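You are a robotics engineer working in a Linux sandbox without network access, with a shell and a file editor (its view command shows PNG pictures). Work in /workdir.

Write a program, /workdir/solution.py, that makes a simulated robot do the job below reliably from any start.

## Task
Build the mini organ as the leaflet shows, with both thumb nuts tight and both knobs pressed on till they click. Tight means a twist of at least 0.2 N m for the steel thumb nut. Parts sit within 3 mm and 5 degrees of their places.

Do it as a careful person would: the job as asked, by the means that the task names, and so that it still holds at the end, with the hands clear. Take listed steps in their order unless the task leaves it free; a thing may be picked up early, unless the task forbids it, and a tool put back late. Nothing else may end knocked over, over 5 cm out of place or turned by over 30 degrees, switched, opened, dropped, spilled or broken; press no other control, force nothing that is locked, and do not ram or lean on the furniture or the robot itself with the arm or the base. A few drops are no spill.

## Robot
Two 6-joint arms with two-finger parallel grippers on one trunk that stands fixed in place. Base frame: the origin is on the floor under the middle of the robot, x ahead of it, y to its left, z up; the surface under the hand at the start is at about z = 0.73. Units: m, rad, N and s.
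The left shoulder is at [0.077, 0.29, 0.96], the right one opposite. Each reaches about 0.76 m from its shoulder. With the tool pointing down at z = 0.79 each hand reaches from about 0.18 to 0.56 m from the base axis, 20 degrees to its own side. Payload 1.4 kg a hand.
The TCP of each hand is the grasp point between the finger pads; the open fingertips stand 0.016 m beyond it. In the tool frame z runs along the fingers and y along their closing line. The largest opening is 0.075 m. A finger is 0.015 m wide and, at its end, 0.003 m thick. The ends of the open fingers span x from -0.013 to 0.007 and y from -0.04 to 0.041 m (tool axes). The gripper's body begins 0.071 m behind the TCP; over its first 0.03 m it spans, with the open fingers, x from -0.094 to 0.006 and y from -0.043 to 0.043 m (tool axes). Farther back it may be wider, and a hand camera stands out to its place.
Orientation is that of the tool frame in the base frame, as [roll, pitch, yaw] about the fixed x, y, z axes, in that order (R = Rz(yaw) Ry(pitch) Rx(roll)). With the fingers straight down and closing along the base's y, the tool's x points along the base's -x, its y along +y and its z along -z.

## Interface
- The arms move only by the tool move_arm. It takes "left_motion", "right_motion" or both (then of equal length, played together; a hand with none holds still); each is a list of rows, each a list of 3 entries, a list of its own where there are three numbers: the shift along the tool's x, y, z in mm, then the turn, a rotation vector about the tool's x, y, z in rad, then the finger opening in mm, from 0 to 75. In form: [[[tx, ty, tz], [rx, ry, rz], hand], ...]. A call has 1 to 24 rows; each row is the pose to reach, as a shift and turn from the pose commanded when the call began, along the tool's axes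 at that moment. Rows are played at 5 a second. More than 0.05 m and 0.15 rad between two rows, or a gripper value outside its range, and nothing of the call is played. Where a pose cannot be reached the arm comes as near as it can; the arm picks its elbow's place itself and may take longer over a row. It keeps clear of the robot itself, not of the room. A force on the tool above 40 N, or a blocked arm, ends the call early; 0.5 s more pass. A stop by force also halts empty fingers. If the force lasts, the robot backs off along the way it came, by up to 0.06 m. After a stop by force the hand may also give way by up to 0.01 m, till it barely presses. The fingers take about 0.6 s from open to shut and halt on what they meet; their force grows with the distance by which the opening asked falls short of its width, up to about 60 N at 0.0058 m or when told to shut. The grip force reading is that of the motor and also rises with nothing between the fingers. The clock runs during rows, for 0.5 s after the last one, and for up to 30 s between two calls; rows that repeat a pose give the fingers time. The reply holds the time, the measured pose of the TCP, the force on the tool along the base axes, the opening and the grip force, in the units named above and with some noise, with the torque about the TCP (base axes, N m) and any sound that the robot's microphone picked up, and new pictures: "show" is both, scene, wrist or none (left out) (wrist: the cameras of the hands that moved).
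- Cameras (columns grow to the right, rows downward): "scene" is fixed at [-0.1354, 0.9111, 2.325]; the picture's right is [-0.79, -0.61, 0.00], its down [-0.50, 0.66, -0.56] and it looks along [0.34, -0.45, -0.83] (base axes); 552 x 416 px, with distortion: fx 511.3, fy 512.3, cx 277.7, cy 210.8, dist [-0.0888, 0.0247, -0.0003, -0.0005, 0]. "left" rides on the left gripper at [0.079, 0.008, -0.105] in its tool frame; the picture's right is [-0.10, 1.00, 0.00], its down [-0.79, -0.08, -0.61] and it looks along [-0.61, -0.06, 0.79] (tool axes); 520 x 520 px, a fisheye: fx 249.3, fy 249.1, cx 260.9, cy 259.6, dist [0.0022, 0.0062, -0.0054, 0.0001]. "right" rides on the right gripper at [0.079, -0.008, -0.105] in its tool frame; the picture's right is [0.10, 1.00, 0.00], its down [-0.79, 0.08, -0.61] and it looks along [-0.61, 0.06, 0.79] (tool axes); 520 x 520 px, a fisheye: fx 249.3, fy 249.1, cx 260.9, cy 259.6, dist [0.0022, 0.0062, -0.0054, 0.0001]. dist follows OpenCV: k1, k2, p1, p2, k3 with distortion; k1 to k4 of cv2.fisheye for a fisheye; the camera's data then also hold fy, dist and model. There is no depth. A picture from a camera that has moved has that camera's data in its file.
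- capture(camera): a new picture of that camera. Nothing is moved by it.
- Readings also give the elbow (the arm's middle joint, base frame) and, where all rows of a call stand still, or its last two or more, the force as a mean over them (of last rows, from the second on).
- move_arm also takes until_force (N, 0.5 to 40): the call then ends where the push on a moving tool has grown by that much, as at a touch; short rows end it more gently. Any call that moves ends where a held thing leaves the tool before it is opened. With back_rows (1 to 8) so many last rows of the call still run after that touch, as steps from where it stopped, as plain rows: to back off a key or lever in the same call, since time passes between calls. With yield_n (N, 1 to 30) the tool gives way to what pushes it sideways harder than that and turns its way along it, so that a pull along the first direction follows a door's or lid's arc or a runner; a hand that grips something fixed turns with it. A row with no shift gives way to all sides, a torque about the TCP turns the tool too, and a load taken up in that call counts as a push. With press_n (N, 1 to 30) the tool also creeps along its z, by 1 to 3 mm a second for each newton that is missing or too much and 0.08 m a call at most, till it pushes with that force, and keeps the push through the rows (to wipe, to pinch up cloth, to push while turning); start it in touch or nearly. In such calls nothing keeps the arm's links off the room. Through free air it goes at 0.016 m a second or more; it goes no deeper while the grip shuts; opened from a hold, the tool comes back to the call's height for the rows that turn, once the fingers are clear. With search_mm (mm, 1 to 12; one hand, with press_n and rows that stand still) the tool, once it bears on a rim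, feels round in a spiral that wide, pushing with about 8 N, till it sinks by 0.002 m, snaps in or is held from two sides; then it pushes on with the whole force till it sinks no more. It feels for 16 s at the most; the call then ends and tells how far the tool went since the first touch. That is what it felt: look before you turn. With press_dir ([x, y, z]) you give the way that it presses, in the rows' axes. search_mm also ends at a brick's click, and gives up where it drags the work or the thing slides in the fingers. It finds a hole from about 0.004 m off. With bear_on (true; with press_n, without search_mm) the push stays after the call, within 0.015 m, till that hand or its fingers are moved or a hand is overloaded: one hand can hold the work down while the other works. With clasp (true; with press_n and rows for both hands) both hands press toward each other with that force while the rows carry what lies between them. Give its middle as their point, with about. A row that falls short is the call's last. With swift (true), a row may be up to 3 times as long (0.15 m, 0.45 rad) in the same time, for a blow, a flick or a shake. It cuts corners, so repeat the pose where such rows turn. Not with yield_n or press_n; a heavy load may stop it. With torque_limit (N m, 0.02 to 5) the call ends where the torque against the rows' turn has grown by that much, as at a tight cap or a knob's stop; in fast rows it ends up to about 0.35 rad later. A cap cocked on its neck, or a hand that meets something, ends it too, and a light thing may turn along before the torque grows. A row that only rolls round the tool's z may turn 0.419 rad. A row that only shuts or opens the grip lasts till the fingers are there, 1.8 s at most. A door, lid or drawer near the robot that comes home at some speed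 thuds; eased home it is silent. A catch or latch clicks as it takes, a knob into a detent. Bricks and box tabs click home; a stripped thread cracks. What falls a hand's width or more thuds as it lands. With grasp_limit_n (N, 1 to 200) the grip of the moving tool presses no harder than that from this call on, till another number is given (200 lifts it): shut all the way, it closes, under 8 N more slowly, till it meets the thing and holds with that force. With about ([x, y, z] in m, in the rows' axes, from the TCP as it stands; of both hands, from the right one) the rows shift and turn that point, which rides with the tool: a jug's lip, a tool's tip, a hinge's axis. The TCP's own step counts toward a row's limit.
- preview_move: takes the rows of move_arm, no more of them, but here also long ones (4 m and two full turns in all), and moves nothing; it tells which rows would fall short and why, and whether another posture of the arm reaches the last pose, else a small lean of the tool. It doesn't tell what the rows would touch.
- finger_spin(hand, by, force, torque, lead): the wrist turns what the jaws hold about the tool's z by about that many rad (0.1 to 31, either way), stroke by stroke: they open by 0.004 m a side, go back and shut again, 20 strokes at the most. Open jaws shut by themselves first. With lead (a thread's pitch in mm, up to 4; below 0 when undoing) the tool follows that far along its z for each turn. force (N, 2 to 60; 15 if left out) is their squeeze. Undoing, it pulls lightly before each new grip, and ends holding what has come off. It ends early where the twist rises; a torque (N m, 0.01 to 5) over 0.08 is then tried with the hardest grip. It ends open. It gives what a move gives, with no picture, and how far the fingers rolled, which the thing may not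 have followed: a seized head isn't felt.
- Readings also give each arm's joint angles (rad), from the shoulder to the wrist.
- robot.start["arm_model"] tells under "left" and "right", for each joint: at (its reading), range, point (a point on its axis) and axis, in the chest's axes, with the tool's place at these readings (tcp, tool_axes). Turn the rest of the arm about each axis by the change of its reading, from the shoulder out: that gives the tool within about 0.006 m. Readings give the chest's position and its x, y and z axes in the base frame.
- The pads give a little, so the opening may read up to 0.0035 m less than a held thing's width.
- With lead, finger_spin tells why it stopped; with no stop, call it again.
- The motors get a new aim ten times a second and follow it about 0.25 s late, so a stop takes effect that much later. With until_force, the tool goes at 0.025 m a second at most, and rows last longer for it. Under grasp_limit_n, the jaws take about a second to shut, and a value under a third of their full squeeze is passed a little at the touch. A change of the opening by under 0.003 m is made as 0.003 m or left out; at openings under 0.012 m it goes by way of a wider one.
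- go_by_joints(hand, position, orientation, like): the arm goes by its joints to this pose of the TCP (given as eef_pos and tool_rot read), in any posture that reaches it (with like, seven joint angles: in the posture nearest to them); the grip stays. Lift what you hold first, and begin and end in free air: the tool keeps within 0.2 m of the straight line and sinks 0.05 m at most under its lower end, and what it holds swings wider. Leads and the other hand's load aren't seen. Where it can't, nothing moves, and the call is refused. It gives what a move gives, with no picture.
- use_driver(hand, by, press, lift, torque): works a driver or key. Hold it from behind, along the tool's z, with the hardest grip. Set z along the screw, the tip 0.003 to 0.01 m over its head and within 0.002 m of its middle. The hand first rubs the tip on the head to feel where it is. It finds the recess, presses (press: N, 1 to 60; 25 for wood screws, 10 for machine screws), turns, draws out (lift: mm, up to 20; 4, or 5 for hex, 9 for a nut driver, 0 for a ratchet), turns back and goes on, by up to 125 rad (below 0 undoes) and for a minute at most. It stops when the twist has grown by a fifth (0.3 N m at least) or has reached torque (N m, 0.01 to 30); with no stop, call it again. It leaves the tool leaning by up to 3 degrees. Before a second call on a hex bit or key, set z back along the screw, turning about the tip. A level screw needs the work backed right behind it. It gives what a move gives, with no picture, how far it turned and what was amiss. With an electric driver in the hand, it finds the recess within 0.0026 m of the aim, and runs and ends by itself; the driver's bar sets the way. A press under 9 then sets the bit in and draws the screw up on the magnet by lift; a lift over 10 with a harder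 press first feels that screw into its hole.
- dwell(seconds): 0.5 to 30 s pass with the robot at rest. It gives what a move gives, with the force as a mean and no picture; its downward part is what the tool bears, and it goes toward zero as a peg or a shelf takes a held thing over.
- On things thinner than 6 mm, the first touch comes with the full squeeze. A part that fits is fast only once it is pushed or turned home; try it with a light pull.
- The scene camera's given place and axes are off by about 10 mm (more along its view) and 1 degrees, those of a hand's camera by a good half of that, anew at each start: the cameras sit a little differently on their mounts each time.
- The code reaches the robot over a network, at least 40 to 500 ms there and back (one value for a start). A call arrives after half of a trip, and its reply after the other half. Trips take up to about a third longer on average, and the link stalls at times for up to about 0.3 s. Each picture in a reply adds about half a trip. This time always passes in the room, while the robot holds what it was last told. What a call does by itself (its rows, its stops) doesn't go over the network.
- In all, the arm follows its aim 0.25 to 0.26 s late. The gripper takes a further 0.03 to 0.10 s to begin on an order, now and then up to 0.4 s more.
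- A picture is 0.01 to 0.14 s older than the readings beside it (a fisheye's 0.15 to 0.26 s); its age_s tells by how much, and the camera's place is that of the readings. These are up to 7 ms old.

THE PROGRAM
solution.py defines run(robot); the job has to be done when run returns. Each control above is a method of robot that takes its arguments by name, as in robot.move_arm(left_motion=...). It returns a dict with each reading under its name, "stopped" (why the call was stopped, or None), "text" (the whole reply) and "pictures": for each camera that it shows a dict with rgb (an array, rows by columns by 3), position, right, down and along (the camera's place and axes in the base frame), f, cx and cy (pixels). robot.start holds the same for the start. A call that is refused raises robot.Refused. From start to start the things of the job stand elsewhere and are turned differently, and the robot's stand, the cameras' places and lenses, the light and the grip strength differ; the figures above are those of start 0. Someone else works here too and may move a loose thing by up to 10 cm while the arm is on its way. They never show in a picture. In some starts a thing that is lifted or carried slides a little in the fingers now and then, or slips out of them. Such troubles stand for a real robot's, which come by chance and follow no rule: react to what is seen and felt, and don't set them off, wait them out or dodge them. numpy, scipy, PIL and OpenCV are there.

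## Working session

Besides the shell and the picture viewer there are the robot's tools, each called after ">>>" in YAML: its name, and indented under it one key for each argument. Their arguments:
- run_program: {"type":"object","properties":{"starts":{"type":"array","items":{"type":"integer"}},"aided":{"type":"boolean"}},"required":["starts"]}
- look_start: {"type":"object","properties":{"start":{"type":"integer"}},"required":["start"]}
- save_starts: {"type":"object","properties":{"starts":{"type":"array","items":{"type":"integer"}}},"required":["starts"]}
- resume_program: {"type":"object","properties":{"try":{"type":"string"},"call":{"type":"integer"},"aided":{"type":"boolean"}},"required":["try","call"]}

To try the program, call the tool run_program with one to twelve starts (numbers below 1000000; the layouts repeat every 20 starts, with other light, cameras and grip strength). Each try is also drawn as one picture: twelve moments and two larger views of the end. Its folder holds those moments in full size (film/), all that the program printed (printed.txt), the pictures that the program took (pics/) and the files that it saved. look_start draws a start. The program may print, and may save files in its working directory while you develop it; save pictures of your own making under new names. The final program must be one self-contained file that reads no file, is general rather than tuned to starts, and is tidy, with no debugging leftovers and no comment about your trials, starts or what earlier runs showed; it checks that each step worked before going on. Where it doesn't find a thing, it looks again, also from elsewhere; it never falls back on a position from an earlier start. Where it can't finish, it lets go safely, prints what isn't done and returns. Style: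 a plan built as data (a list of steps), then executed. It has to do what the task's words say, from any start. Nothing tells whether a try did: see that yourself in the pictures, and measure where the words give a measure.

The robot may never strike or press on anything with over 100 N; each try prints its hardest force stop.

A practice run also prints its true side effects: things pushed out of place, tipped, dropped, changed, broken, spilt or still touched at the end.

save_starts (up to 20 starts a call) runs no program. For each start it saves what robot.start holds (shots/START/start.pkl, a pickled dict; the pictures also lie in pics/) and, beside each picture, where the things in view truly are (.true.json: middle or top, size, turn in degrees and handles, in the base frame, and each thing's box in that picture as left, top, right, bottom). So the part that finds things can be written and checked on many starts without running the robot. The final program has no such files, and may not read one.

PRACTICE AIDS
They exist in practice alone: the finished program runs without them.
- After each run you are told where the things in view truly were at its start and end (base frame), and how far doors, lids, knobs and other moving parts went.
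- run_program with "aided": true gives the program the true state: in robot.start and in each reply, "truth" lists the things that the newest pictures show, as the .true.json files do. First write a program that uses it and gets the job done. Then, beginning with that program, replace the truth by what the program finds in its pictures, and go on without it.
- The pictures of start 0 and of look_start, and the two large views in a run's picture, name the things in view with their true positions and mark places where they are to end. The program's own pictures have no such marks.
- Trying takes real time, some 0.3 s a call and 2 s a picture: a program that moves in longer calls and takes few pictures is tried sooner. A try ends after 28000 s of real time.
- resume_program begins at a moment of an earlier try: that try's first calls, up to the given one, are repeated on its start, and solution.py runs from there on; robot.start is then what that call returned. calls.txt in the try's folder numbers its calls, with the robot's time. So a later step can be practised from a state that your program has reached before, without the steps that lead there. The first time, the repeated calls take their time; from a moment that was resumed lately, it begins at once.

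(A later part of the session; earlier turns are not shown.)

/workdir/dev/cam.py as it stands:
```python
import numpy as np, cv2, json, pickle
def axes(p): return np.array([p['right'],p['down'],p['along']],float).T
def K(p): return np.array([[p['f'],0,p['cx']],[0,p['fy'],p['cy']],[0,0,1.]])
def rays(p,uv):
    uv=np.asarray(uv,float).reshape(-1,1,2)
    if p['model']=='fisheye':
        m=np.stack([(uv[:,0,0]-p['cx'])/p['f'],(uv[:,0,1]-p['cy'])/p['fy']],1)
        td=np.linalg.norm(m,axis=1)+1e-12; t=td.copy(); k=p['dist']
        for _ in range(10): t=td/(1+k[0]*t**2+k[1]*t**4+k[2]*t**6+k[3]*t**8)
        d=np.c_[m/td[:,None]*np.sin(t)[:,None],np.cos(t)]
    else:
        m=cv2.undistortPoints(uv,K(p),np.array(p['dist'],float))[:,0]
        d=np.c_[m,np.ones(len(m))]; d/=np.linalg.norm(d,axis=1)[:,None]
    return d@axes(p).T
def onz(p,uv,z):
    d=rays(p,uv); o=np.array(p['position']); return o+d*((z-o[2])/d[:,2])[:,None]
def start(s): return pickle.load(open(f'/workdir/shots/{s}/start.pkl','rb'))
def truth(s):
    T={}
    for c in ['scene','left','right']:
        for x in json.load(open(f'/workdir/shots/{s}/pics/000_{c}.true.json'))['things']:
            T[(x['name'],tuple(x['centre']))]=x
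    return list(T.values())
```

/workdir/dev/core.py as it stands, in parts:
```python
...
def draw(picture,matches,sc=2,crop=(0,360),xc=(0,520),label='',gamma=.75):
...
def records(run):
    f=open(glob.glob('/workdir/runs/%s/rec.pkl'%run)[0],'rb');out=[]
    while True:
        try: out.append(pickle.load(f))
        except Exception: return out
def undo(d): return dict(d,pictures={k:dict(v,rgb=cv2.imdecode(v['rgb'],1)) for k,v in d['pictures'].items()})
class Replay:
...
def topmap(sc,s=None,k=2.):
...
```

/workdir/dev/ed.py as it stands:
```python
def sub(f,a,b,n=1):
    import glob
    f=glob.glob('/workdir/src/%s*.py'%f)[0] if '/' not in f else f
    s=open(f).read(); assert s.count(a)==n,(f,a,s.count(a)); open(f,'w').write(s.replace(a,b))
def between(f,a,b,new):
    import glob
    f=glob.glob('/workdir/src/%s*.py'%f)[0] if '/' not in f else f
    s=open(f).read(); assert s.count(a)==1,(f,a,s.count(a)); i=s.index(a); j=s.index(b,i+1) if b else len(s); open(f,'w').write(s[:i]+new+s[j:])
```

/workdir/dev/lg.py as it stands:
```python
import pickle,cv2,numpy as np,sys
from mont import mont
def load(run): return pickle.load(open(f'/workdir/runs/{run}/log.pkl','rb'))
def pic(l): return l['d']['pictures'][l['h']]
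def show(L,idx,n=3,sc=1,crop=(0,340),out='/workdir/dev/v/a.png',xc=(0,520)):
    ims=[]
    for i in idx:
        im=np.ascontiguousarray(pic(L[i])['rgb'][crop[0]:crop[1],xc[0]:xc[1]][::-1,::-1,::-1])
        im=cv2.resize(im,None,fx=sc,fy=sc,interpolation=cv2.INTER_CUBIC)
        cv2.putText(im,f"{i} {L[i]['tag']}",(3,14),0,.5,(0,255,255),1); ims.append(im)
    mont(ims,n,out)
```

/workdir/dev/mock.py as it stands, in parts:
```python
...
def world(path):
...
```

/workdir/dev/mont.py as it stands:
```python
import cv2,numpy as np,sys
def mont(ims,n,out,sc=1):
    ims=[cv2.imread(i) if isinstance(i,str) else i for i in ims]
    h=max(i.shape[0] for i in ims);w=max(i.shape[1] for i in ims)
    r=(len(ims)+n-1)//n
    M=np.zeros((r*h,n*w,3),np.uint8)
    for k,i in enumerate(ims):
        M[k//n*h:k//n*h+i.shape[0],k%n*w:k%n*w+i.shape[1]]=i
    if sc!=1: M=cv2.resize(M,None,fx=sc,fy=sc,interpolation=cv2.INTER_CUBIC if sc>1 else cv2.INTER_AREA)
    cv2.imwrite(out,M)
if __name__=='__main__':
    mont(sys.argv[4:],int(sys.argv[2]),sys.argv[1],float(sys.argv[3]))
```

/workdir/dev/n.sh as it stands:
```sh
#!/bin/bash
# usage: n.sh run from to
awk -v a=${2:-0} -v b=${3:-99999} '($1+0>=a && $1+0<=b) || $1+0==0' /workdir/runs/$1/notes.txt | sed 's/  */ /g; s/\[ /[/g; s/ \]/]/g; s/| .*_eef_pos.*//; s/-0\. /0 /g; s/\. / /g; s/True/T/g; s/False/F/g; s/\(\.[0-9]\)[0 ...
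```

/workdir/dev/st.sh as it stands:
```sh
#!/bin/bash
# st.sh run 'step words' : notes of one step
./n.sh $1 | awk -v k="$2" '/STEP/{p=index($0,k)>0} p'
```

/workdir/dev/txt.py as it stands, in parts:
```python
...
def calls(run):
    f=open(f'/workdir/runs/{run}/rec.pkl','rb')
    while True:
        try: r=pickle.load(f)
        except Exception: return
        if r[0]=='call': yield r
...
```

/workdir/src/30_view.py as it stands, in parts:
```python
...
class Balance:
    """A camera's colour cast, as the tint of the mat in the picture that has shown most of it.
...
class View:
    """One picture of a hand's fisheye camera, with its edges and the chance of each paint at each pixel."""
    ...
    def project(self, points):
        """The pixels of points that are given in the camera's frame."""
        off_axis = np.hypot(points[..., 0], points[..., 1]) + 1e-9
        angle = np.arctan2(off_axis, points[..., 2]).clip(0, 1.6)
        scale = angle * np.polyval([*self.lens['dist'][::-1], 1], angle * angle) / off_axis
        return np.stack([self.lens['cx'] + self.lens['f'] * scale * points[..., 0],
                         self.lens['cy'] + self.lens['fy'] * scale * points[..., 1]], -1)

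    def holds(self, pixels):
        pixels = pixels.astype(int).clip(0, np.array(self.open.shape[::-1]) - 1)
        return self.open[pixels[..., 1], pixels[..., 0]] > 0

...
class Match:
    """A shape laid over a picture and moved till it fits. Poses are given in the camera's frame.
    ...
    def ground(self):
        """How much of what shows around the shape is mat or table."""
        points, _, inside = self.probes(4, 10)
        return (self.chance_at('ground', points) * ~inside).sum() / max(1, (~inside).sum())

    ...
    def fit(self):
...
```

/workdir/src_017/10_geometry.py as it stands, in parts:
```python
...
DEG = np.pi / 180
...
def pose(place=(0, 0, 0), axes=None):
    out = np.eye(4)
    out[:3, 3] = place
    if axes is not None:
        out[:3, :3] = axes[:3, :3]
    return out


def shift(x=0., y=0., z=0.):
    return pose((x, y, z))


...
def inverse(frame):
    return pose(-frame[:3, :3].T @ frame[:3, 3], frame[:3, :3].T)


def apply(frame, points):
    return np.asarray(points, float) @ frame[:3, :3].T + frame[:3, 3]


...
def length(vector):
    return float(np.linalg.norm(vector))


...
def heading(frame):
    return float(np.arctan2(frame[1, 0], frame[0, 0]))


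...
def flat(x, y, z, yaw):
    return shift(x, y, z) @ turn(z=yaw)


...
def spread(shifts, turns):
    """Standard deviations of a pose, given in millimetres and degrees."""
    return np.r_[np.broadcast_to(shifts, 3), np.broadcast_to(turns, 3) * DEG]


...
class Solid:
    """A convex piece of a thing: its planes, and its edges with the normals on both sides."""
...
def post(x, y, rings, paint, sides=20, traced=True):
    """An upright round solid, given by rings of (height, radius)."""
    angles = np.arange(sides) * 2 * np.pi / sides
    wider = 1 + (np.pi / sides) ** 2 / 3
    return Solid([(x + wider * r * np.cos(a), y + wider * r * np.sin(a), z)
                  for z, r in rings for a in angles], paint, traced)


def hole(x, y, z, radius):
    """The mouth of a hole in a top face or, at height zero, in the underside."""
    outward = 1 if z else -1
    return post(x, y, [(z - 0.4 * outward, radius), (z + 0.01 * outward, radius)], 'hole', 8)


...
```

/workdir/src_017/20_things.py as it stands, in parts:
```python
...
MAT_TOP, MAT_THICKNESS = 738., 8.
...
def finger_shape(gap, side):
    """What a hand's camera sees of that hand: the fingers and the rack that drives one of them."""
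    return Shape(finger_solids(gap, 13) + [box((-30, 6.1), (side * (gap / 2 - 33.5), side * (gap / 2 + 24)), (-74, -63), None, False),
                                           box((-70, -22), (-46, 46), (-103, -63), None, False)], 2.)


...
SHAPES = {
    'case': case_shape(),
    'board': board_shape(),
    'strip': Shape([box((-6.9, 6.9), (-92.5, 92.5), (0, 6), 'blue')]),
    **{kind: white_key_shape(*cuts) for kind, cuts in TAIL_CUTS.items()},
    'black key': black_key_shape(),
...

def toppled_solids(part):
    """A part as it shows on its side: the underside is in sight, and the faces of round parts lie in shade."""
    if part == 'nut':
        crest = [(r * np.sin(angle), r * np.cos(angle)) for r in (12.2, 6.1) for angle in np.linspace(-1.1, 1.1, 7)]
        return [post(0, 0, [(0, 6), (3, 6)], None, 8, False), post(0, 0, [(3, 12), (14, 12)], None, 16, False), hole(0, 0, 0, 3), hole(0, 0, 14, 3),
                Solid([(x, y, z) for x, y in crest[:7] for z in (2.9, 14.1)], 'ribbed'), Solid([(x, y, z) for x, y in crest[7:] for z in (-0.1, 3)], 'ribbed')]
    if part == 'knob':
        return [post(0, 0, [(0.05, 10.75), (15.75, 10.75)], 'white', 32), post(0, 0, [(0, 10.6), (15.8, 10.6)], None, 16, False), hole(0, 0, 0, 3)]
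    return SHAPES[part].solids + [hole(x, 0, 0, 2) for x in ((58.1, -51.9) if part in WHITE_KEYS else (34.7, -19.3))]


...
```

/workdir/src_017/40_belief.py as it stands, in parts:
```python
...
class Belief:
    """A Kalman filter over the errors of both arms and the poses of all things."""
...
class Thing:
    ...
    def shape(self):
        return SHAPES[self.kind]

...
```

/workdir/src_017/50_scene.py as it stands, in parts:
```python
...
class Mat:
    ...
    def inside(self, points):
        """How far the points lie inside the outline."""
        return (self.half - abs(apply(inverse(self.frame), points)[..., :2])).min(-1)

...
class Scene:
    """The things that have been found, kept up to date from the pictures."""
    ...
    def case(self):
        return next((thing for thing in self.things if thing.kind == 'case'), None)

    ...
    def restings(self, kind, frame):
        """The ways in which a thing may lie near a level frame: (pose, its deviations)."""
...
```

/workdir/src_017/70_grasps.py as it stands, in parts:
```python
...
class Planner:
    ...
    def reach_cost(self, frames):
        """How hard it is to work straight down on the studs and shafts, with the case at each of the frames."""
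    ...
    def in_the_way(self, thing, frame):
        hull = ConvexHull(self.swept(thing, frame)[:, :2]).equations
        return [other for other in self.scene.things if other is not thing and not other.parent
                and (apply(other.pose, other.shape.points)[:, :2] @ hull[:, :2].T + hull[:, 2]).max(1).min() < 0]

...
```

```bash
cd /workdir/dev; cat x5.py | head -40; cat > t38.py <<'E'
from mock import *
import sys
for run,sn in (('017_start82','0076'),('017_start82','0508')):
    r,w=world('/workdir/runs/%s/snap_%s.pkl'%(run,sn));P=w.planner;case=w.scene.case
    print(case.pose[:3,3],[ (a.errors[a.BASE][:3],a.chain.points[0]) for a in w.arms], w.scene.mat.frame[:2,3],w.scene.mat.half,heading(w.scene.mat.frame)/DEG)
    ys=range(-120,121,30)
    for dx in range(0,-91,-10):
        fr=np.array([shift(dx,dy)@case.pose for dy in ys])
        print(dx,P.reach_cost(fr),[len(P.in_the_way(case,f)) for f in fr],round(w.scene.mat.inside(apply(fr[4],case.shape.bounds.corners)).min()))
    cv2.imwrite('v/a.png',topmap(w.scene)) if sn=='0076' else 0
E
python t38.py
```

```text
def experiment(r):
    import re
    rng=np.random.default_rng(START);b=Belief();name='left' if START%2==0 else 'right';a=Arm(r,b,name);out=[]
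    t0=_time.time()
    while len(out)<260 and _time.time()-t0<330:
        mode=rng.integers(3)
        yaw=rng.uniform(-np.pi,np.pi) if rng.random()<.5 else rng.uniform(-1.7,1.7);pitch=rng.uniform(-40,45)*DEG*(rng.random()<.8);roll=rng.uniform(-25,25)*DEG*(rng.random()<.4)
        y=a.side*(rng.uniform(150,460) if mode else rng.uniform(-30,520));z=rng.choice([758,775,800,830,860,890,930])
        Rm=pointing(yaw,pitch)@turn(x=roll)
        xs=np.arange(380,120,-5.);T=np.array([shift(x,y,z)@Rm for x in xs])
        G=gripper_shape(75).points;ok=[]
        for t in T:
            P=apply(t,G);d=np.linalg.norm(np.c_[(P[:,0]-160).clip(0),(abs(P[:,1])-430).clip(0),(P[:,2]-860).clip(0)+(800-P[:,2]).clip(0)],axis=1).min()
            s=np.linalg.norm((P-a.chain.points[0])[P[:,2]>850,:2],axis=1).min()-45
            ok.append(min(d,s))
        ok=np.array(ok)
        if not (ok<40).any() or ok[0]<40: continue
        i=np.argmax(ok<40);T=T[i-1:i+17]
        j=a.chain.solve(T);good=((j>a.chain.limits[:,0]+.03)&(j<a.chain.limits[:,1]-.03)).all(1)
        n=len(good) if good.all() else np.argmin(good)
        if n<8: continue
        T=T[:n];pre=shift(T[0][0,3]+60,y,max(z,900))@Rm
        rows=[[o[:3].tolist(),o[3:].tolist(),75. if rng.random()<2 else 30.] for o in [offset(a.command,t) for t in [pre,*T]]]
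        try: d=r.r.preview_move(**{name+'_motion':rows})
        except r.Refused as e: note('refused',e);continue
        out.append((name,T,d['text']))
        if len(out)<3: print(d['text'][:900],d.keys())
    _pk.dump(out,open('pre.pkl','wb'));print(len(out),_time.time()-t0)
[413.7 -10.  736.8] [(array([18.6,  0.3, -1.4]), array([ 60. , 300. , 919.1])), (array([-3.3, -3.2,  1. ]), array([  59.8, -300. ,  919.1]))] [496.  22.] [438. 176.] 90.0
0 [21.9 15.2 13.9 10.3  8.6 10.  14.  14.9 13.5] [3, 2, 2, 1, 0, 0, 0, 2, 2] 0
-10 [13.  12.9  9.7  5.8  5.2  8.9  9.9 12.8 11.7] [3, 2, 2, 1, 0, 0, 0, 1, 1] -10
-20 [11.3 11.8  8.   4.4  3.   4.6  7.8 11.6  8.5] [3, 3, 2, 1, 0, 0, 0, 1, 1] -20
-30 [7.8 7.4 3.6 2.9 2.4 3.2 4.1 7.3 6.6] [3, 3, 2, 1, 0, 0, 0, 1, 1] -30
-40 [6.1 6.1 1.9 2.  2.  2.  2.1 6.2 5.5] [3, 3, 2, 1, 0, 0, 0, 1, 1] -40
-50 [3.5 2.5 1.1 1.5 1.3 1.3 1.  2.6 1.8] [3, 3, 2, 1, 0, 0, 0, 1, 1] -50
-60 [1.2 0.9 0.6 1.  1.1 1.1 0.6 0.9 0.7] [3, 3, 2, 1, 0, 0, 0, 1, 1] -60
-70 [0.4 0.2 0.5 0.7 0.3 0.7 0.3 0.2 0.2] [3, 3, 2, 1, 0, 0, 0, 1, 1] -70
-80 [0.1 0.  0.1 0.6 0.  0.6 0.  0.  0. ] [3, 3, 2, 1, 0, 0, 0, 1, 1] -80
-90 [0.  0.  0.  0.2 0.  0.2 0.  0.  0. ] [3, 3, 2, 1, 0, 0, 0, 1, 1] -90
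[414.6  -8.5 736.3] [(array([16.3,  1. , -3.1]), array([ 60. , 300. , 919.1])), (array([-3.9, -5.5,  1.5]), array([  59.8, -300. ,  919.1]))] [496.  20.] [440. 176.] 90.0
0 [22.1 15.6 11.8 11.4 11.3 11.  14.5 22.3 13.8] [1, 1, 1, 1, 0, 0, 0, 0, 0] 2
-10 [14.2 13.2  9.8  6.1  6.2  9.3 13.3 13.9 11.8] [1, 1, 1, 1, 0, 0, 0, 0, 0] -8
-20 [12.   9.7  8.5  4.3  3.8  6.3  8.6 12.1 10.9] [1, 1, 1, 1, 0, 0, 0, 0, 0] -18
-30 [10.9  7.5  3.8  3.1  2.6  3.9  6.8 11.   6.8] [1, 1, 1, 1, 0, 0, 0, 0, 0] -28
-40 [7.  6.2 2.1 2.  2.1 2.5 3.2 6.9 5.6] [1, 1, 1, 1, 0, 0, 0, 0, 0] -38
-50 [5.6 2.3 1.3 1.8 1.5 1.4 1.4 5.7 1.9] [1, 1, 1, 1, 0, 0, 0, 0, 0] -48
-60 [2.2 1.  0.8 1.1 1.1 1.2 0.7 1.9 0.8] [1, 1, 1, 1, 0, 0, 0, 0, 0] -58
-70 [0.7 0.2 0.6 0.7 0.6 0.9 0.3 0.7 0.2] [1, 1, 1, 1, 0, 0, 0, 0, 0] -68
-80 [0.2 0.  0.3 0.6 0.1 0.6 0.  0.1 0. ] [1, 1, 1, 1, 0, 0, 0, 0, 0] -78
-90 [0.  0.  0.  0.2 0.  0.5 0.  0.  0. ] [1, 1, 1, 1, 0, 0, 0, 0, 0] -88
```

View /workdir/dev/v/a.png

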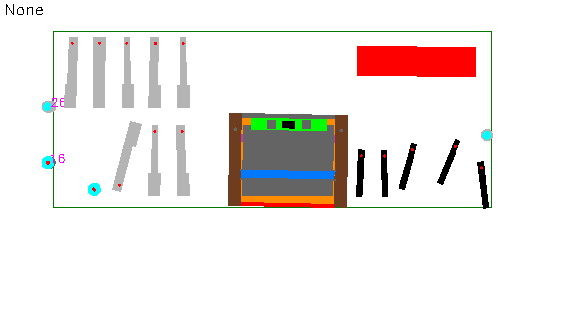

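```bash
cd /workdir/dev; for r in ../runs/01[2-7]_start*; do echo $(( $(basename $r | sed 's/.*start//; s/_.*//') % 20 )) $(basename $r) $(grep -h "handy" $r/notes.txt 2>/dev/null| head -1 | sed 's/.*handy//') $(grep -h STROKES $r/notes.txt 2>/dev/null | awk '{printf "%s %.1f ", $4, $5-$6}'); done | sort -n | awk '{print}' | cut -c1-100
```

```text
0 012_start0 [363. 9.6] from [493. 19.6]
0 014_start0
0 016_start60 [365.2 55.1] from [495.2 25.1] left 3.6 right 3.6
1 012_start1 [371. 61.5] from [391. 71.5]
1 014_start1
1 015_start1 [362.7 64. ] from [392.7 74. ]
1 016_start61 [360.6 60.3] from [390.6 70.3] left 3.6 right 3.6
1 017_start81 [363.8 70.8] from [393.8 80.8] left 3.6 right 3.6
2 013_start42 [407.2 -12.1] from [537.2 17.9] left 3.6 right 3.6
2 017_start82 [408.8 -10.1] from [538.8 19.9] left 3.6
3 012_start3 [399.5 -39.5] from [529.5 -29.5]
3 013_start43 [403.7 -23.3] from [533.7 -23.3] left 3.6 right 3.6
3 017_start83 [404.7 -20.2] from [534.7 -20.2] left 3.6 right 3.6
4 012_start4 [358.6 -2.1] from [438.6 -32.1]
4 016_start64 [340.1 -1.7] from [440.1 -31.7] left 3.6 right 3.6
5 012_start5 [352.7 83.4] from [392.7 73.4]
5 016_start65 [343.3 75.3] from [393.3 75.3] left 3.6 right 3.6
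6 012_start6 [361.6 -80.1] from [431.6 -80.1]
6 013_start46 [349.3 -87.7] from [429.3 -77.7] left 3.6 right 3.6
6 017_start86 [351.6 -86.5] from [431.6 -86.5]
7 012_start7 [344.4 -81.4] from [434.4 -81.4]
7 016_start67 [337.8 -85.6] from [437.8 -75.6] left 3.6 right 3.6 right 3.6 right 3.6
7 017_start87 [337.2 -85.4] from [437.2 -75.4] left 3.6
8 013_start48 [386.2 74.7] from [386.2 74.7]
8 015_start48 [385.4 74.8] from [385.4 74.8]
8 016_start68 [387.6 74.3] from [387.6 74.3] left 3.6 right 3.6 right 3.6 right 3.6
8 017_start88 [387.2 76.7] from [387.2 76.7] left 3.6 right 3.6
9 012_start9 [359.2 68.2] from [399.2 68.2]
9 013_start49 [359.7 68.5] from [399.7 68.5] left 3.6 right 3.6
9 015_start49 [358.7 63.8] from [398.7 63.8]
9 017_start89 [356.6 62.6] from [396.6 62.6] left 3.6 right 3.6
10 013_start50 [356.1 -7.9] from [486.1 -27.9] left 3.6 right 3.6
10 016_start70 [354.5 -4. ] from [484.5 -24. ] left 3.6 right 3.6
11 015_start11 [353.4 90.3] from [383.4 120.3]
11 016_start71 [355.1 92.4] from [385.1 122.4] left 3.6 right 3.6
11 017_start91 [355.2 90.9] from [385.2 120.9] left 3.6 right 3.6
12 012_start12 [383.7 21.4] from [383.7 21.4]
12 013_start52 [343.3 2.5] from [383.3 22.5]
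12 015_start52 [341.7 4.1] from [381.7 24.1]
12 017_start92 [343.7 6.2] from [383.7 26.2] left 3.6 right 3.6
13 012_start13 [395.9 51.1] from [435.9 21.1]
13 016_start73 [353.8 -7.2] from [433.8 12.8] left 3.6 right 3.6
13 017_start93 [349.6 -3.3] from [429.6 16.7] left 3.6 right 3.6
14 012_start14 [386.4 -29.2] from [386.4 -29.2]
14 013_start54 [383.5 -31.6] from [383.5 -31.6] left 3.6 right 3.6
14 015_start54 [384.4 -29.4] from [384.4 -29.4]
15 016_start75 [404.9 -12.4] from [534.9 67.6] left 3.6 left 3.6
15 017_start95 [404. -10.3] from [534. 69.7] left 3.6 right 3.6
16 013_start56 [371.3 -2.1] from [401.3 -22.1] left 3.6 right 3.6
17 013_start57 [366.4 53.3] from [486.4 73.3] left 3.6 right 3.6
18 012_start18 [403.7 49.3] from [533.7 79.3]
18 013_start58 [403.4 3.5] from [533.4 73.5] left 3.6
18 016_start78 [406.1 168.9] from [536.1 78.9]
18 017_start98 [404.8 5.4] from [534.8 75.4] left 3.6 right 3.6
19 013_start59 [356.8 6.6] from [486.8 26.6] left 3.6 right 3.6
19 016_start79 [355.6 8.9] from [485.6 28.9] left 3.6 right 3.6
```

```bash
cd /workdir/dev; W=140 ./st.sh 017_start87 "upset" | grep -v -E "search|pick|carry"; W=140 ./st.sh 017_start87 "thumb nut" | grep -v -E "search|stroke|NUT|lean|slow|carry|touch|pick" | head -50; tail -30 ../runs/017_start87/printed.txt | cut -c1-200
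```

```text
285 795 STEP upset nut
285 795 PLAN ('nut upside down', [317.0, 264.0], 'left', 'cost 4.6', [-0.0, 1.0, 6.0], 'pitch -37', [336.0, 136.0])
290 811 shut [-0.5 -0.8 0.9 -0.1 0.1 0.2] gap 23.6 of 24.0 59.3
297 827 things + [] - ['nut on its side']
297 827 STEP screw the left thumb nut tight
302 854 PLAN ('nut', [270.0, 363.0], 'left', 'cost 0.0', [0.0, 0.0, 4.0], 'pitch 0', F)
306 868 shut [-0.8 -0.1 -1 -0.1 0.1 -0.] gap 23.6 of 24.0 58.7
319 895 STROKES left 1.2 -2.3
354 1022 STOP move_arm stopped in row 18 (left hand): the torque grew by the amount asked; the commanded pose is now the measured one t: 102
361 1032 STEP screw the right thumb nut tight
363 1040 things + ['nut on its side'] - []
363 1040 verify nut on its side [333 132.8]
364 1045 things + [] - ['nut on its side']
378 1109 things + ['knob on its side', 'knob on its side'] - []
378 1109 verify knob on its side [616.6 91.2]
380 1121 things + [] - ['knob on its side']
388 1152 STUCK no nut is to be seen
410 1235 things + ['knob on its side'] - []
410 1235 verify knob on its side [618.2 121.7]
420 1278 STUCK no nut is to be seen
449 1393 STUCK no nut is to be seen
471 1480 things + ['knob on its side'] - []
471 1480 verify knob on its side [618.7 122.5]
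481 1521 STUCK no nut is to be seen
481 1521 FAILED screw the right thumb nut tight
Trouble with "put the E key on its pins": the E/B key has slipped out of the fingers
Trouble with "put black key 2 on its pins": the black key has slipped out of the fingers
Trouble with "screw the right thumb nut tight": no nut is to be seen
Trouble with "screw the right thumb nut tight": no nut is to be seen
Trouble with "screw the right thumb nut tight": no nut is to be seen
Trouble with "screw the right thumb nut tight": no nut is to be seen
FAILED screw the right thumb nut tight
Trouble with "press the left knob on": the knob has slipped out of the fingers
The organ is built.
calls 562 t 1746.7 cpu 274
```

```bash
cd /workdir/dev; cat > t39.py <<'E'
"""t39.py run x y  n,n,...: crops round a place, with the best sightings of round things"""
from core import *
run=sys.argv[1].replace('.','_start');place=np.array([float(sys.argv[2]),float(sys.argv[3]),748]);lo,hi=map(int,sys.argv[4].split(','))
R=records(run);calls={r[1]:r for r in R if r[0]=='call'};ims=[];rad=int(os.environ.get('R',30))
for r in R:
    if r[0]=='look' and lo<=r[1]<=hi:
        p=undo(calls[r[1]][4])['pictures'][r[2]];v=View(p,Balance(),r[4]['camera']);q=apply(inverse(r[4]['camera']),place);u,w=v.project(q)
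        if v.holds(np.array([u,w])) and length(q)<330 and rad<u<520-rad and rad<w<330:
            im=draw(p,[],sc=90/rad,crop=(w-rad,w+rad),xc=(u-rad,u+rad),label='%d %s d%d'%(r[1],r[2][0],length(q)));ims.append(cv2.resize(im,(180,180)))
mont(ims[:24],8,'v/a.png')
E
python t39.py 017.87 333 133 286,410
```

```text
(no output)
```

View /workdir/dev/v/a.png

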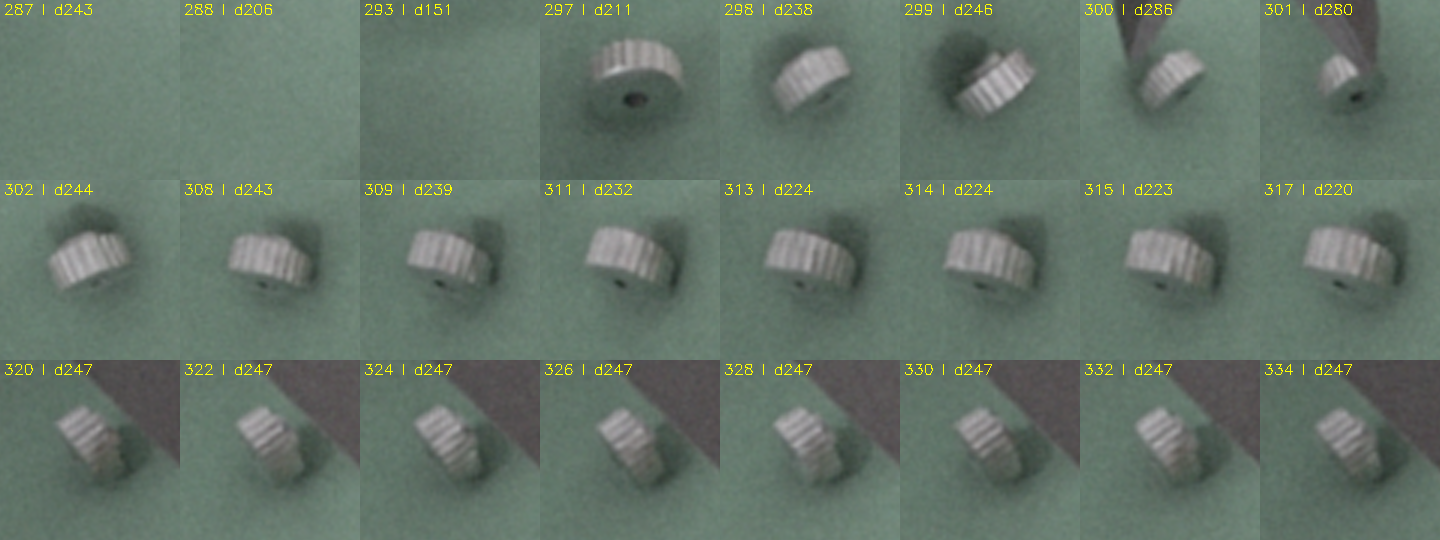

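```bash
cd /workdir/dev; cat > t40.py <<'E'
"""t40.py run x y lo,hi [kinds]: best matches of round things at a place"""
from core import *
run=sys.argv[1].replace('.','_start');place=np.array([float(sys.argv[2]),float(sys.argv[3]),748]);lo,hi=map(int,sys.argv[4].split(','))
kinds=sys.argv[5].split(',') if len(sys.argv)>5 else ['nut on its side','nut','knob on its side','knob']
R=records(run);calls={r[1]:r for r in R if r[0]=='call'};ims=[];rad=int(os.environ.get('R',30));last=None;B={'left':Balance(),'right':Balance()}
sc=Scene(Belief())
for r in R:
    if r[0]=='look' and lo<=r[1]<=hi:
        cam_=r[4]['camera'];q=apply(inverse(cam_),place)
        if length(q)>330 or last is not None and length(q-last)<25 or len(ims)>=24: continue
        p=undo(calls[r[1]][4])['pictures'][r[2]];v=View(p,B[r[2]],cam_);u,w=v.project(q)
        if v.holds(np.array([u,w])) and rad<u<520-rad and rad<w<330:
            last=q;res=[]
            cov=[(finger_shape(round(r[4]['gap']),1 if r[2]=='left' else -1),inverse(cam_)@r[4]['tool'])]
            for kind in kinds:
                ms=[Match(v,SHAPES[kind],inverse(cam_)@f,np.diag(d**2)+np.diag(spread(1.5,.5)**2),cov).fit() for f,d in sc.restings(kind,flat(*place[:2],MAT_TOP,0))]
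                res.append(max(ms,key=lambda m:m.score))
            if res[0].shown<.7: continue
            m=res[0];pale=v.chances['pale'][int(w)-5:int(w)+6,int(u)-5:int(u)+6].mean()
            print(r[1],'e%.2f p%.2f c%.2f h%.2f s%.1f'%(m.edges,m.paint,m.clear,m.holes,m.surprise),'yaw %d'%(heading(cam_@m.pose)/DEG),'scores',' '.join('%.2f'%m.score for m in res),'pale %.2f'%pale)
            im=draw(p,[m],sc=90/rad,crop=(w-rad,w+rad),xc=(u-rad,u+rad),label='%d %s d%d'%(r[1],r[2][0],length(q)));ims.append(cv2.resize(im,(180,180)))
mont(ims[:24],8,'v/a.png')
E
python t40.py 017.87 333 133 296,410
```

```text
297 e0.67 p0.47 c0.89 h1.00 s1.1 yaw -61 scores 1.50 1.22 1.20 1.00 pale 0.03
298 e0.59 p0.41 c0.84 h0.63 s3.7 yaw -65 scores 1.31 1.25 1.07 1.12 pale 0.42
299 e0.70 p0.59 c0.78 h0.50 s2.5 yaw -64 scores 1.46 1.16 1.24 1.08 pale 0.75
300 e0.56 p0.51 c0.89 h0.94 s0.9 yaw -65 scores 1.40 1.21 1.14 1.14 pale 0.29
302 e0.53 p0.57 c0.86 h0.50 s2.6 yaw -64 scores 1.33 1.10 1.04 1.10 pale 0.54
308 e0.70 p0.47 c0.90 h0.86 s4.1 yaw -61 scores 1.51 1.15 1.18 1.16 pale 0.41
309 e0.59 p0.40 c0.93 h1.00 s2.2 yaw -59 scores 1.40 1.12 1.10 1.07 pale 0.26
314 e0.66 p0.51 c0.92 h1.00 s1.3 yaw -59 scores 1.52 1.07 1.13 1.13 pale 0.35
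320 e0.62 p0.73 c0.84 h0.50 s2.9 yaw -67 scores 1.49 1.10 1.13 1.04 pale 0.24
361 e0.54 p0.66 c0.84 h0.50 s2.8 yaw -65 scores 1.37 1.13 1.13 1.05 pale 0.75
363 e0.74 p0.72 c0.82 h1.00 s3.6 yaw -67 scores 1.67 1.12 1.23 1.15 pale 0.48
364 e0.52 p0.46 c0.85 h0.29 s3.7 yaw 115 scores 1.23 1.16 1.07 1.06 pale 0.44
372 e0.62 p0.40 c0.94 h1.00 s1.1 yaw -64 scores 1.44 1.19 1.28 1.23 pale 0.12
374 e0.65 p0.44 c0.89 h1.00 s1.2 yaw -65 scores 1.46 1.20 1.11 1.15 pale 0.18
384 e0.62 p0.54 c0.87 h0.40 s3.8 yaw -66 scores 1.39 1.10 1.11 1.19 pale 0.46
385 e0.73 p0.65 c0.81 h0.50 s3.8 yaw -64 scores 1.54 1.16 1.36 1.09 pale 0.83
391 e0.69 p0.49 c0.91 h0.50 s1.3 yaw 118 scores 1.47 1.15 1.26 1.06 pale 0.39
396 e0.74 p0.74 c0.86 h0.00 s3.6 yaw 112 scores 1.54 1.28 1.22 1.20 pale 0.48
404 e0.59 p0.45 c0.92 h1.00 s1.1 yaw -62 scores 1.42 1.31 1.29 1.24 pale 0.10
406 e0.65 p0.42 c0.86 h1.00 s1.0 yaw -66 scores 1.44 1.24 1.14 1.10 pale 0.20
```

View /workdir/dev/v/a.png

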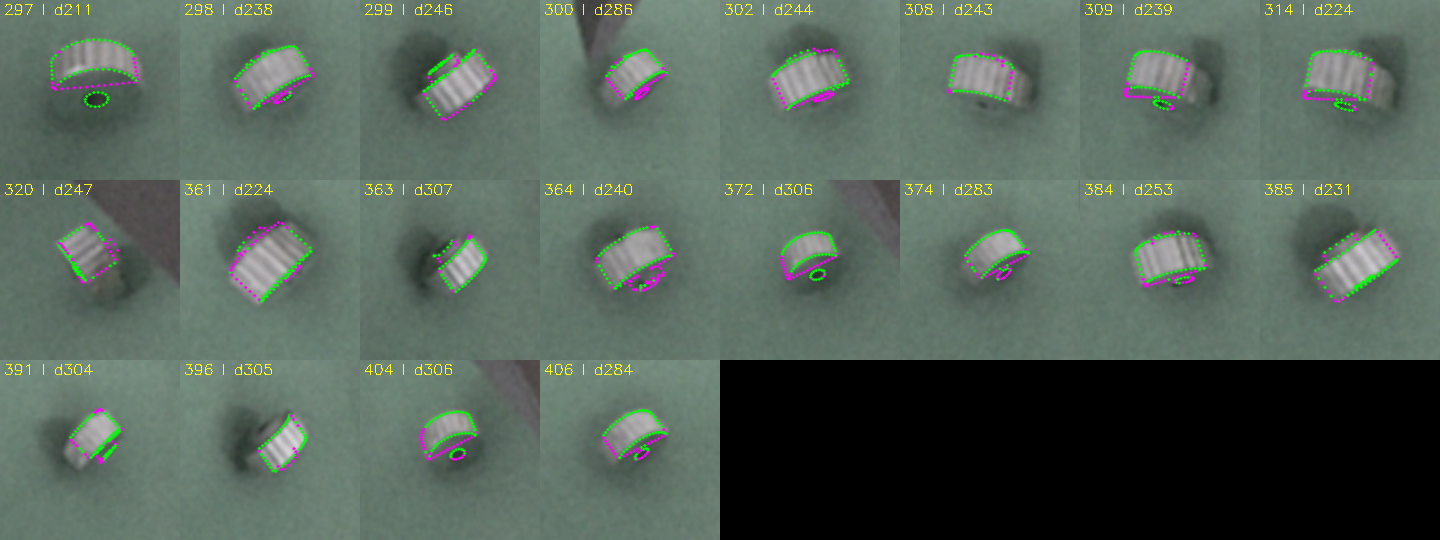

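```bash
cd /workdir/dev; grep -E "PLAN \('(nut|knob) on its side" ../runs/01[5-7]*/notes.txt | cut -c9-130; python - <<'E'
from ed import *
sub('20',"""        return [post(0, 0, [(0, 6), (3, 6)], None, 8, False), post(0, 0, [(3, 12), (14, 12)], None, 16, False), hole(0, 0, 0, 3), hole(0, 0, 14, 3),
                Solid([(x, y, z) for x, y in crest[:7] for z in (2.9, 14.1)], 'ribbed'), Solid([(x, y, z) for x, y in crest[7:] for z in (-0.1, 3)], 'ribbed')]
""","""        return [post(0, 0, [(0, 5.6), (3, 5.6)], None, 8, False), post(0, 0, [(2.8, 11.7), (14.2, 11.7)], None, 16, False),
                hole(0, 0, 0, 3), hole(0, 0, 14.2, 3), crest(12.2, (3, 14), 'ribbed'), crest(6.1, (0.2, 3), 'grey')]
""")
sub('20',"""        crest = [(r * np.sin(angle), r * np.cos(angle)) for r in (12.2, 6.1) for angle in np.linspace(-1.1, 1.1, 7)]
""","")
sub('20','''def toppled_solids(part):''','''def crest(radius, heights, paint):
    """The part of a lying steel cylinder that faces up, and so does not mirror the ground."""
    return Solid([(radius * np.sin(angle), radius * np.cos(angle), z) for angle in np.linspace(-1.1, 1.1, 7) for z in heights], paint)


def toppled_solids(part):''')
E
python t40.py 017.87 333 133 296,410
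```

```text
015_start48/notes.txt:257   625 PLAN ('knob on its side', [273.0, 525.0], 'left', 'cost 6.6', [-0.0, 1.0, 6.0], 'pitch -15
016_start65/notes.txt:456  1383 PLAN ('knob on its side', [335.0, -323.0], 'right', 'cost 3.5', [-0.0, 2.0, 6.0], 'pitch -
016_start79/notes.txt:391  1051 PLAN ('nut on its side', [461.0, 484.0], 'left', 'cost 6.4', [-0.0, 1.0, 7.0], 'pitch -15'
017_start81/notes.txt:556  1655 PLAN ('nut on its side', [291.0, 271.0], 'left', 'cost 3.3', [0.0, 2.0, 8.0], 'pitch 30', 
017_start81/notes.txt:706  2104 PLAN ('knob on its side', [383.0, -154.0], 'right', 'cost 5.0', [0.0, 2.0, 6.0], 'pitch 30
017_start82/notes.txt:521  1562 PLAN ('knob on its side', [409.0, -223.0], 'right', 'cost 3.3', [0.0, 2.0, 6.0], 'pitch 30
017_start82/notes.txt:566  1692 PLAN ('knob on its side', [412.0, -226.0], 'right', 'cost 5.9', [0.0, 2.0, 6.0], 'pitch 30
017_start83/notes.txt:536  1653 PLAN ('knob on its side', [507.0, -222.0], 'right', 'cost 3.3', [0.0, 2.0, 6.0], 'pitch 30
017_start83/notes.txt:565  1745 PLAN ('knob on its side', [504.0, -224.0], 'right', 'cost 8.3', [0.0, 0.0, 6.0], 'pitch 0'
017_start83/notes.txt:576  1779 PLAN ('knob on its side', [502.0, -223.0], 'right', 'cost 3.3', [-0.0, 2.0, 6.0], 'pitch -
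017_start83/notes.txt:581  1798 PLAN ('knob on its side', [502.0, -222.0], 'right', 'cost 8.3', [-0.0, 0.0, 6.0], 'pitch 0
017_start83/notes.txt:590  1826 PLAN ('knob on its side', [481.0, -198.0], 'right', 'cost 6.5', [0.0, 2.0, 6.0], 'pitch 30
017_start83/notes.txt:597  1845 PLAN ('knob on its side', [480.0, -198.0], 'right', 'cost 9.6', [-0.0, 0.0, 6.0], 'pitch 0
017_start83/notes.txt:599  1855 PLAN ('knob on its side', [480.0, -199.0], 'right', 'cost 3.3', [-0.0, 2.0, 6.0], 'pitch -
017_start83/notes.txt:603  1869 PLAN ('knob on its side', [480.0, -199.0], 'right', 'cost 6.5', [0.0, 2.0, 6.0], 'pitch 30
017_start83/notes.txt:610  1888 PLAN ('knob on its side', [480.0, -199.0], 'right', 'cost 9.6', [-0.0, 0.0, 6.0], 'pitch 0
017_start83/notes.txt:613  1901 PLAN ('knob on its side', [477.0, -200.0], 'right', 'cost 3.3', [-0.0, 2.0, 6.0], 'pitch -
017_start86/notes.txt: 65   315 PLAN ('knob on its side', [276.0, -162.0], 'right', 'cost 7.8', [-0.0, 1.0, 6.0], 'pitch -
017_start86/notes.txt: 83   395 PLAN ('knob on its side', [276.0, 7.0], 'left', 'cost 7.3', [-0.0, 1.0, 6.0], 'pitch -15',
017_start86/notes.txt:107   512 PLAN ('knob on its side', [276.0, 10.0], 'right', 'cost 7.2', [-0.0, 1.0, 6.0], 'pitch -15
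017_start87/notes.txt:509  1598 PLAN ('knob on its side', [289.0, -342.0], 'right', 'cost 3.3', [-0.0, 2.0, 6.0], 'pitch -
017_start87/notes.txt:535  1674 PLAN ('knob on its side', [313.0, -298.0], 'right', 'cost 3.3', [0.0, 2.0, 6.0], 'pitch 30
017_start88/notes.txt:423  1216 PLAN ('nut on its side', [348.0, -100.0], 'right', 'cost 3.3', [-0.0, 2.0, 8.0], 'pitch -2
017_start88/notes.txt:497  1434 PLAN ('knob on its side', [273.0, 525.0], 'left', 'cost 3.4', [0.0, 2.0, 6.0], 'pitch 30',
017_start88/notes.txt:547  1569 PLAN ('knob on its side', [336.0, 284.0], 'left', 'cost 3.3', [-0.0, 2.0, 6.0], 'pitch -28
017_start88/notes.txt:569  1630 PLAN ('knob on its side', [335.0, 283.0], 'left', 'cost 3.3', [-0.0, 2.0, 6.0], 'pitch -28
017_start88/notes.txt:595  1711 PLAN ('knob on its side', [338.0, 282.0], 'left', 'cost 3.4', [-0.0, 1.0, 6.0], 'pitch -15
017_start88/notes.txt:598  1724 PLAN ('knob on its side', [338.0, 283.0], 'left', 'cost 3.3', [-0.0, 2.0, 6.0], 'pitch -28
017_start88/notes.txt:621  1789 PLAN ('knob on its side', [336.0, 283.0], 'left', 'cost 3.4', [-0.0, 1.0, 6.0], 'pitch -15
017_start88/notes.txt:626  1808 PLAN ('knob on its side', [336.0, 283.0], 'left', 'cost 3.3', [-0.0, 2.0, 6.0], 'pitch -28
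017_start88/notes.txt:651  1877 PLAN ('knob on its side', [335.0, 281.0], 'left', 'cost 3.4', [-0.0, 1.0, 6.0], 'pitch -15
017_start88/notes.txt:655  1893 PLAN ('knob on its side', [335.0, 282.0], 'left', 'cost 3.3', [-0.0, 2.0, 6.0], 'pitch -28
017_start88/notes.txt:660  1911 PLAN ('knob on its side', [335.0, 282.0], 'left', 'cost 3.4', [-0.0, 1.0, 6.0], 'pitch -15
017_start89/notes.txt:348  1016 PLAN ('nut on its side', [237.0, 520.0], 'left', 'cost 3.5', [-0.0, 1.0, 7.0], 'pitch -15'
017_start91/notes.txt:515  1452 PLAN ('knob on its side', [381.0, -102.0], 'right', 'cost 5.0', [0.0, 2.0, 6.0], 'pitch 30
017_start91/notes.txt:566  1593 PLAN ('knob on its side', [336.0, -106.0], 'right', 'cost 4.0', [0.0, 2.0, 6.0], 'pitch 30
017_start93/notes.txt:405  1189 PLAN ('nut on its side', [360.0, 212.0], 'left', 'cost 6.7', [0.0, 2.0, 8.0], 'pitch 30', 
297 e0.81 p0.61 c0.90 h1.00 s1.2 yaw -61 scores 1.71 1.22 1.20 1.00 pale 0.03
298 e0.72 p0.46 c0.80 h0.79 s1.3 yaw -64 scores 1.46 1.25 1.07 1.12 pale 0.42
299 e0.72 p0.79 c0.82 h0.50 s1.1 yaw -64 scores 1.59 1.16 1.24 1.08 pale 0.75
300 e0.68 p0.49 c0.91 h1.00 s3.6 yaw -66 scores 1.53 1.21 1.14 1.14 pale 0.29
301 e0.67 p0.48 c0.92 h1.00 s1.0 yaw -69 scores 1.52 1.13 1.22 1.20 pale 0.12
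302 e0.68 p0.59 c0.79 h0.50 s3.8 yaw -64 scores 1.44 1.10 1.04 1.10 pale 0.54
308 e0.62 p0.48 c0.87 h1.00 s2.3 yaw -60 scores 1.45 1.15 1.18 1.16 pale 0.41
309 e0.66 p0.49 c0.88 h1.00 s1.2 yaw -61 scores 1.50 1.12 1.10 1.07 pale 0.26
314 e0.73 p0.54 c0.88 h1.00 s2.1 yaw -60 scores 1.59 1.07 1.13 1.13 pale 0.35
320 e0.53 p0.73 c0.84 h0.50 s3.8 yaw -62 scores 1.39 1.10 1.13 1.04 pale 0.24
361 e0.59 p0.63 c0.84 h0.50 s2.5 yaw -62 scores 1.40 1.13 1.13 1.05 pale 0.75
363 e0.76 p0.82 c0.83 h1.00 s3.5 yaw -67 scores 1.73 1.12 1.23 1.15 pale 0.48
364 e0.56 p0.45 c0.78 h0.95 s5.2 yaw -61 scores 1.32 1.16 1.07 1.06 pale 0.44
372 e0.71 p0.50 c0.95 h1.00 s1.0 yaw -65 scores 1.58 1.19 1.28 1.23 pale 0.12
374 e0.75 p0.47 c0.91 h1.00 s1.1 yaw -65 scores 1.59 1.20 1.11 1.15 pale 0.18
384 e0.76 p0.57 c0.88 h0.81 s2.4 yaw -63 scores 1.60 1.10 1.11 1.19 pale 0.46
385 e0.85 p0.75 c0.77 h0.50 s3.0 yaw -64 scores 1.68 1.16 1.36 1.09 pale 0.83
391 e0.65 p0.53 c0.91 h0.50 s0.8 yaw 113 scores 1.45 1.15 1.26 1.06 pale 0.39
396 e0.72 p0.79 c0.85 h1.00 s0.9 yaw -66 scores 1.69 1.28 1.22 1.20 pale 0.48
404 e0.67 p0.60 c0.93 h1.00 s2.1 yaw -60 scores 1.59 1.31 1.29 1.24 pale 0.10
406 e0.77 p0.49 c0.86 h1.00 s2.5 yaw -65 scores 1.59 1.24 1.14 1.10 pale 0.20
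```

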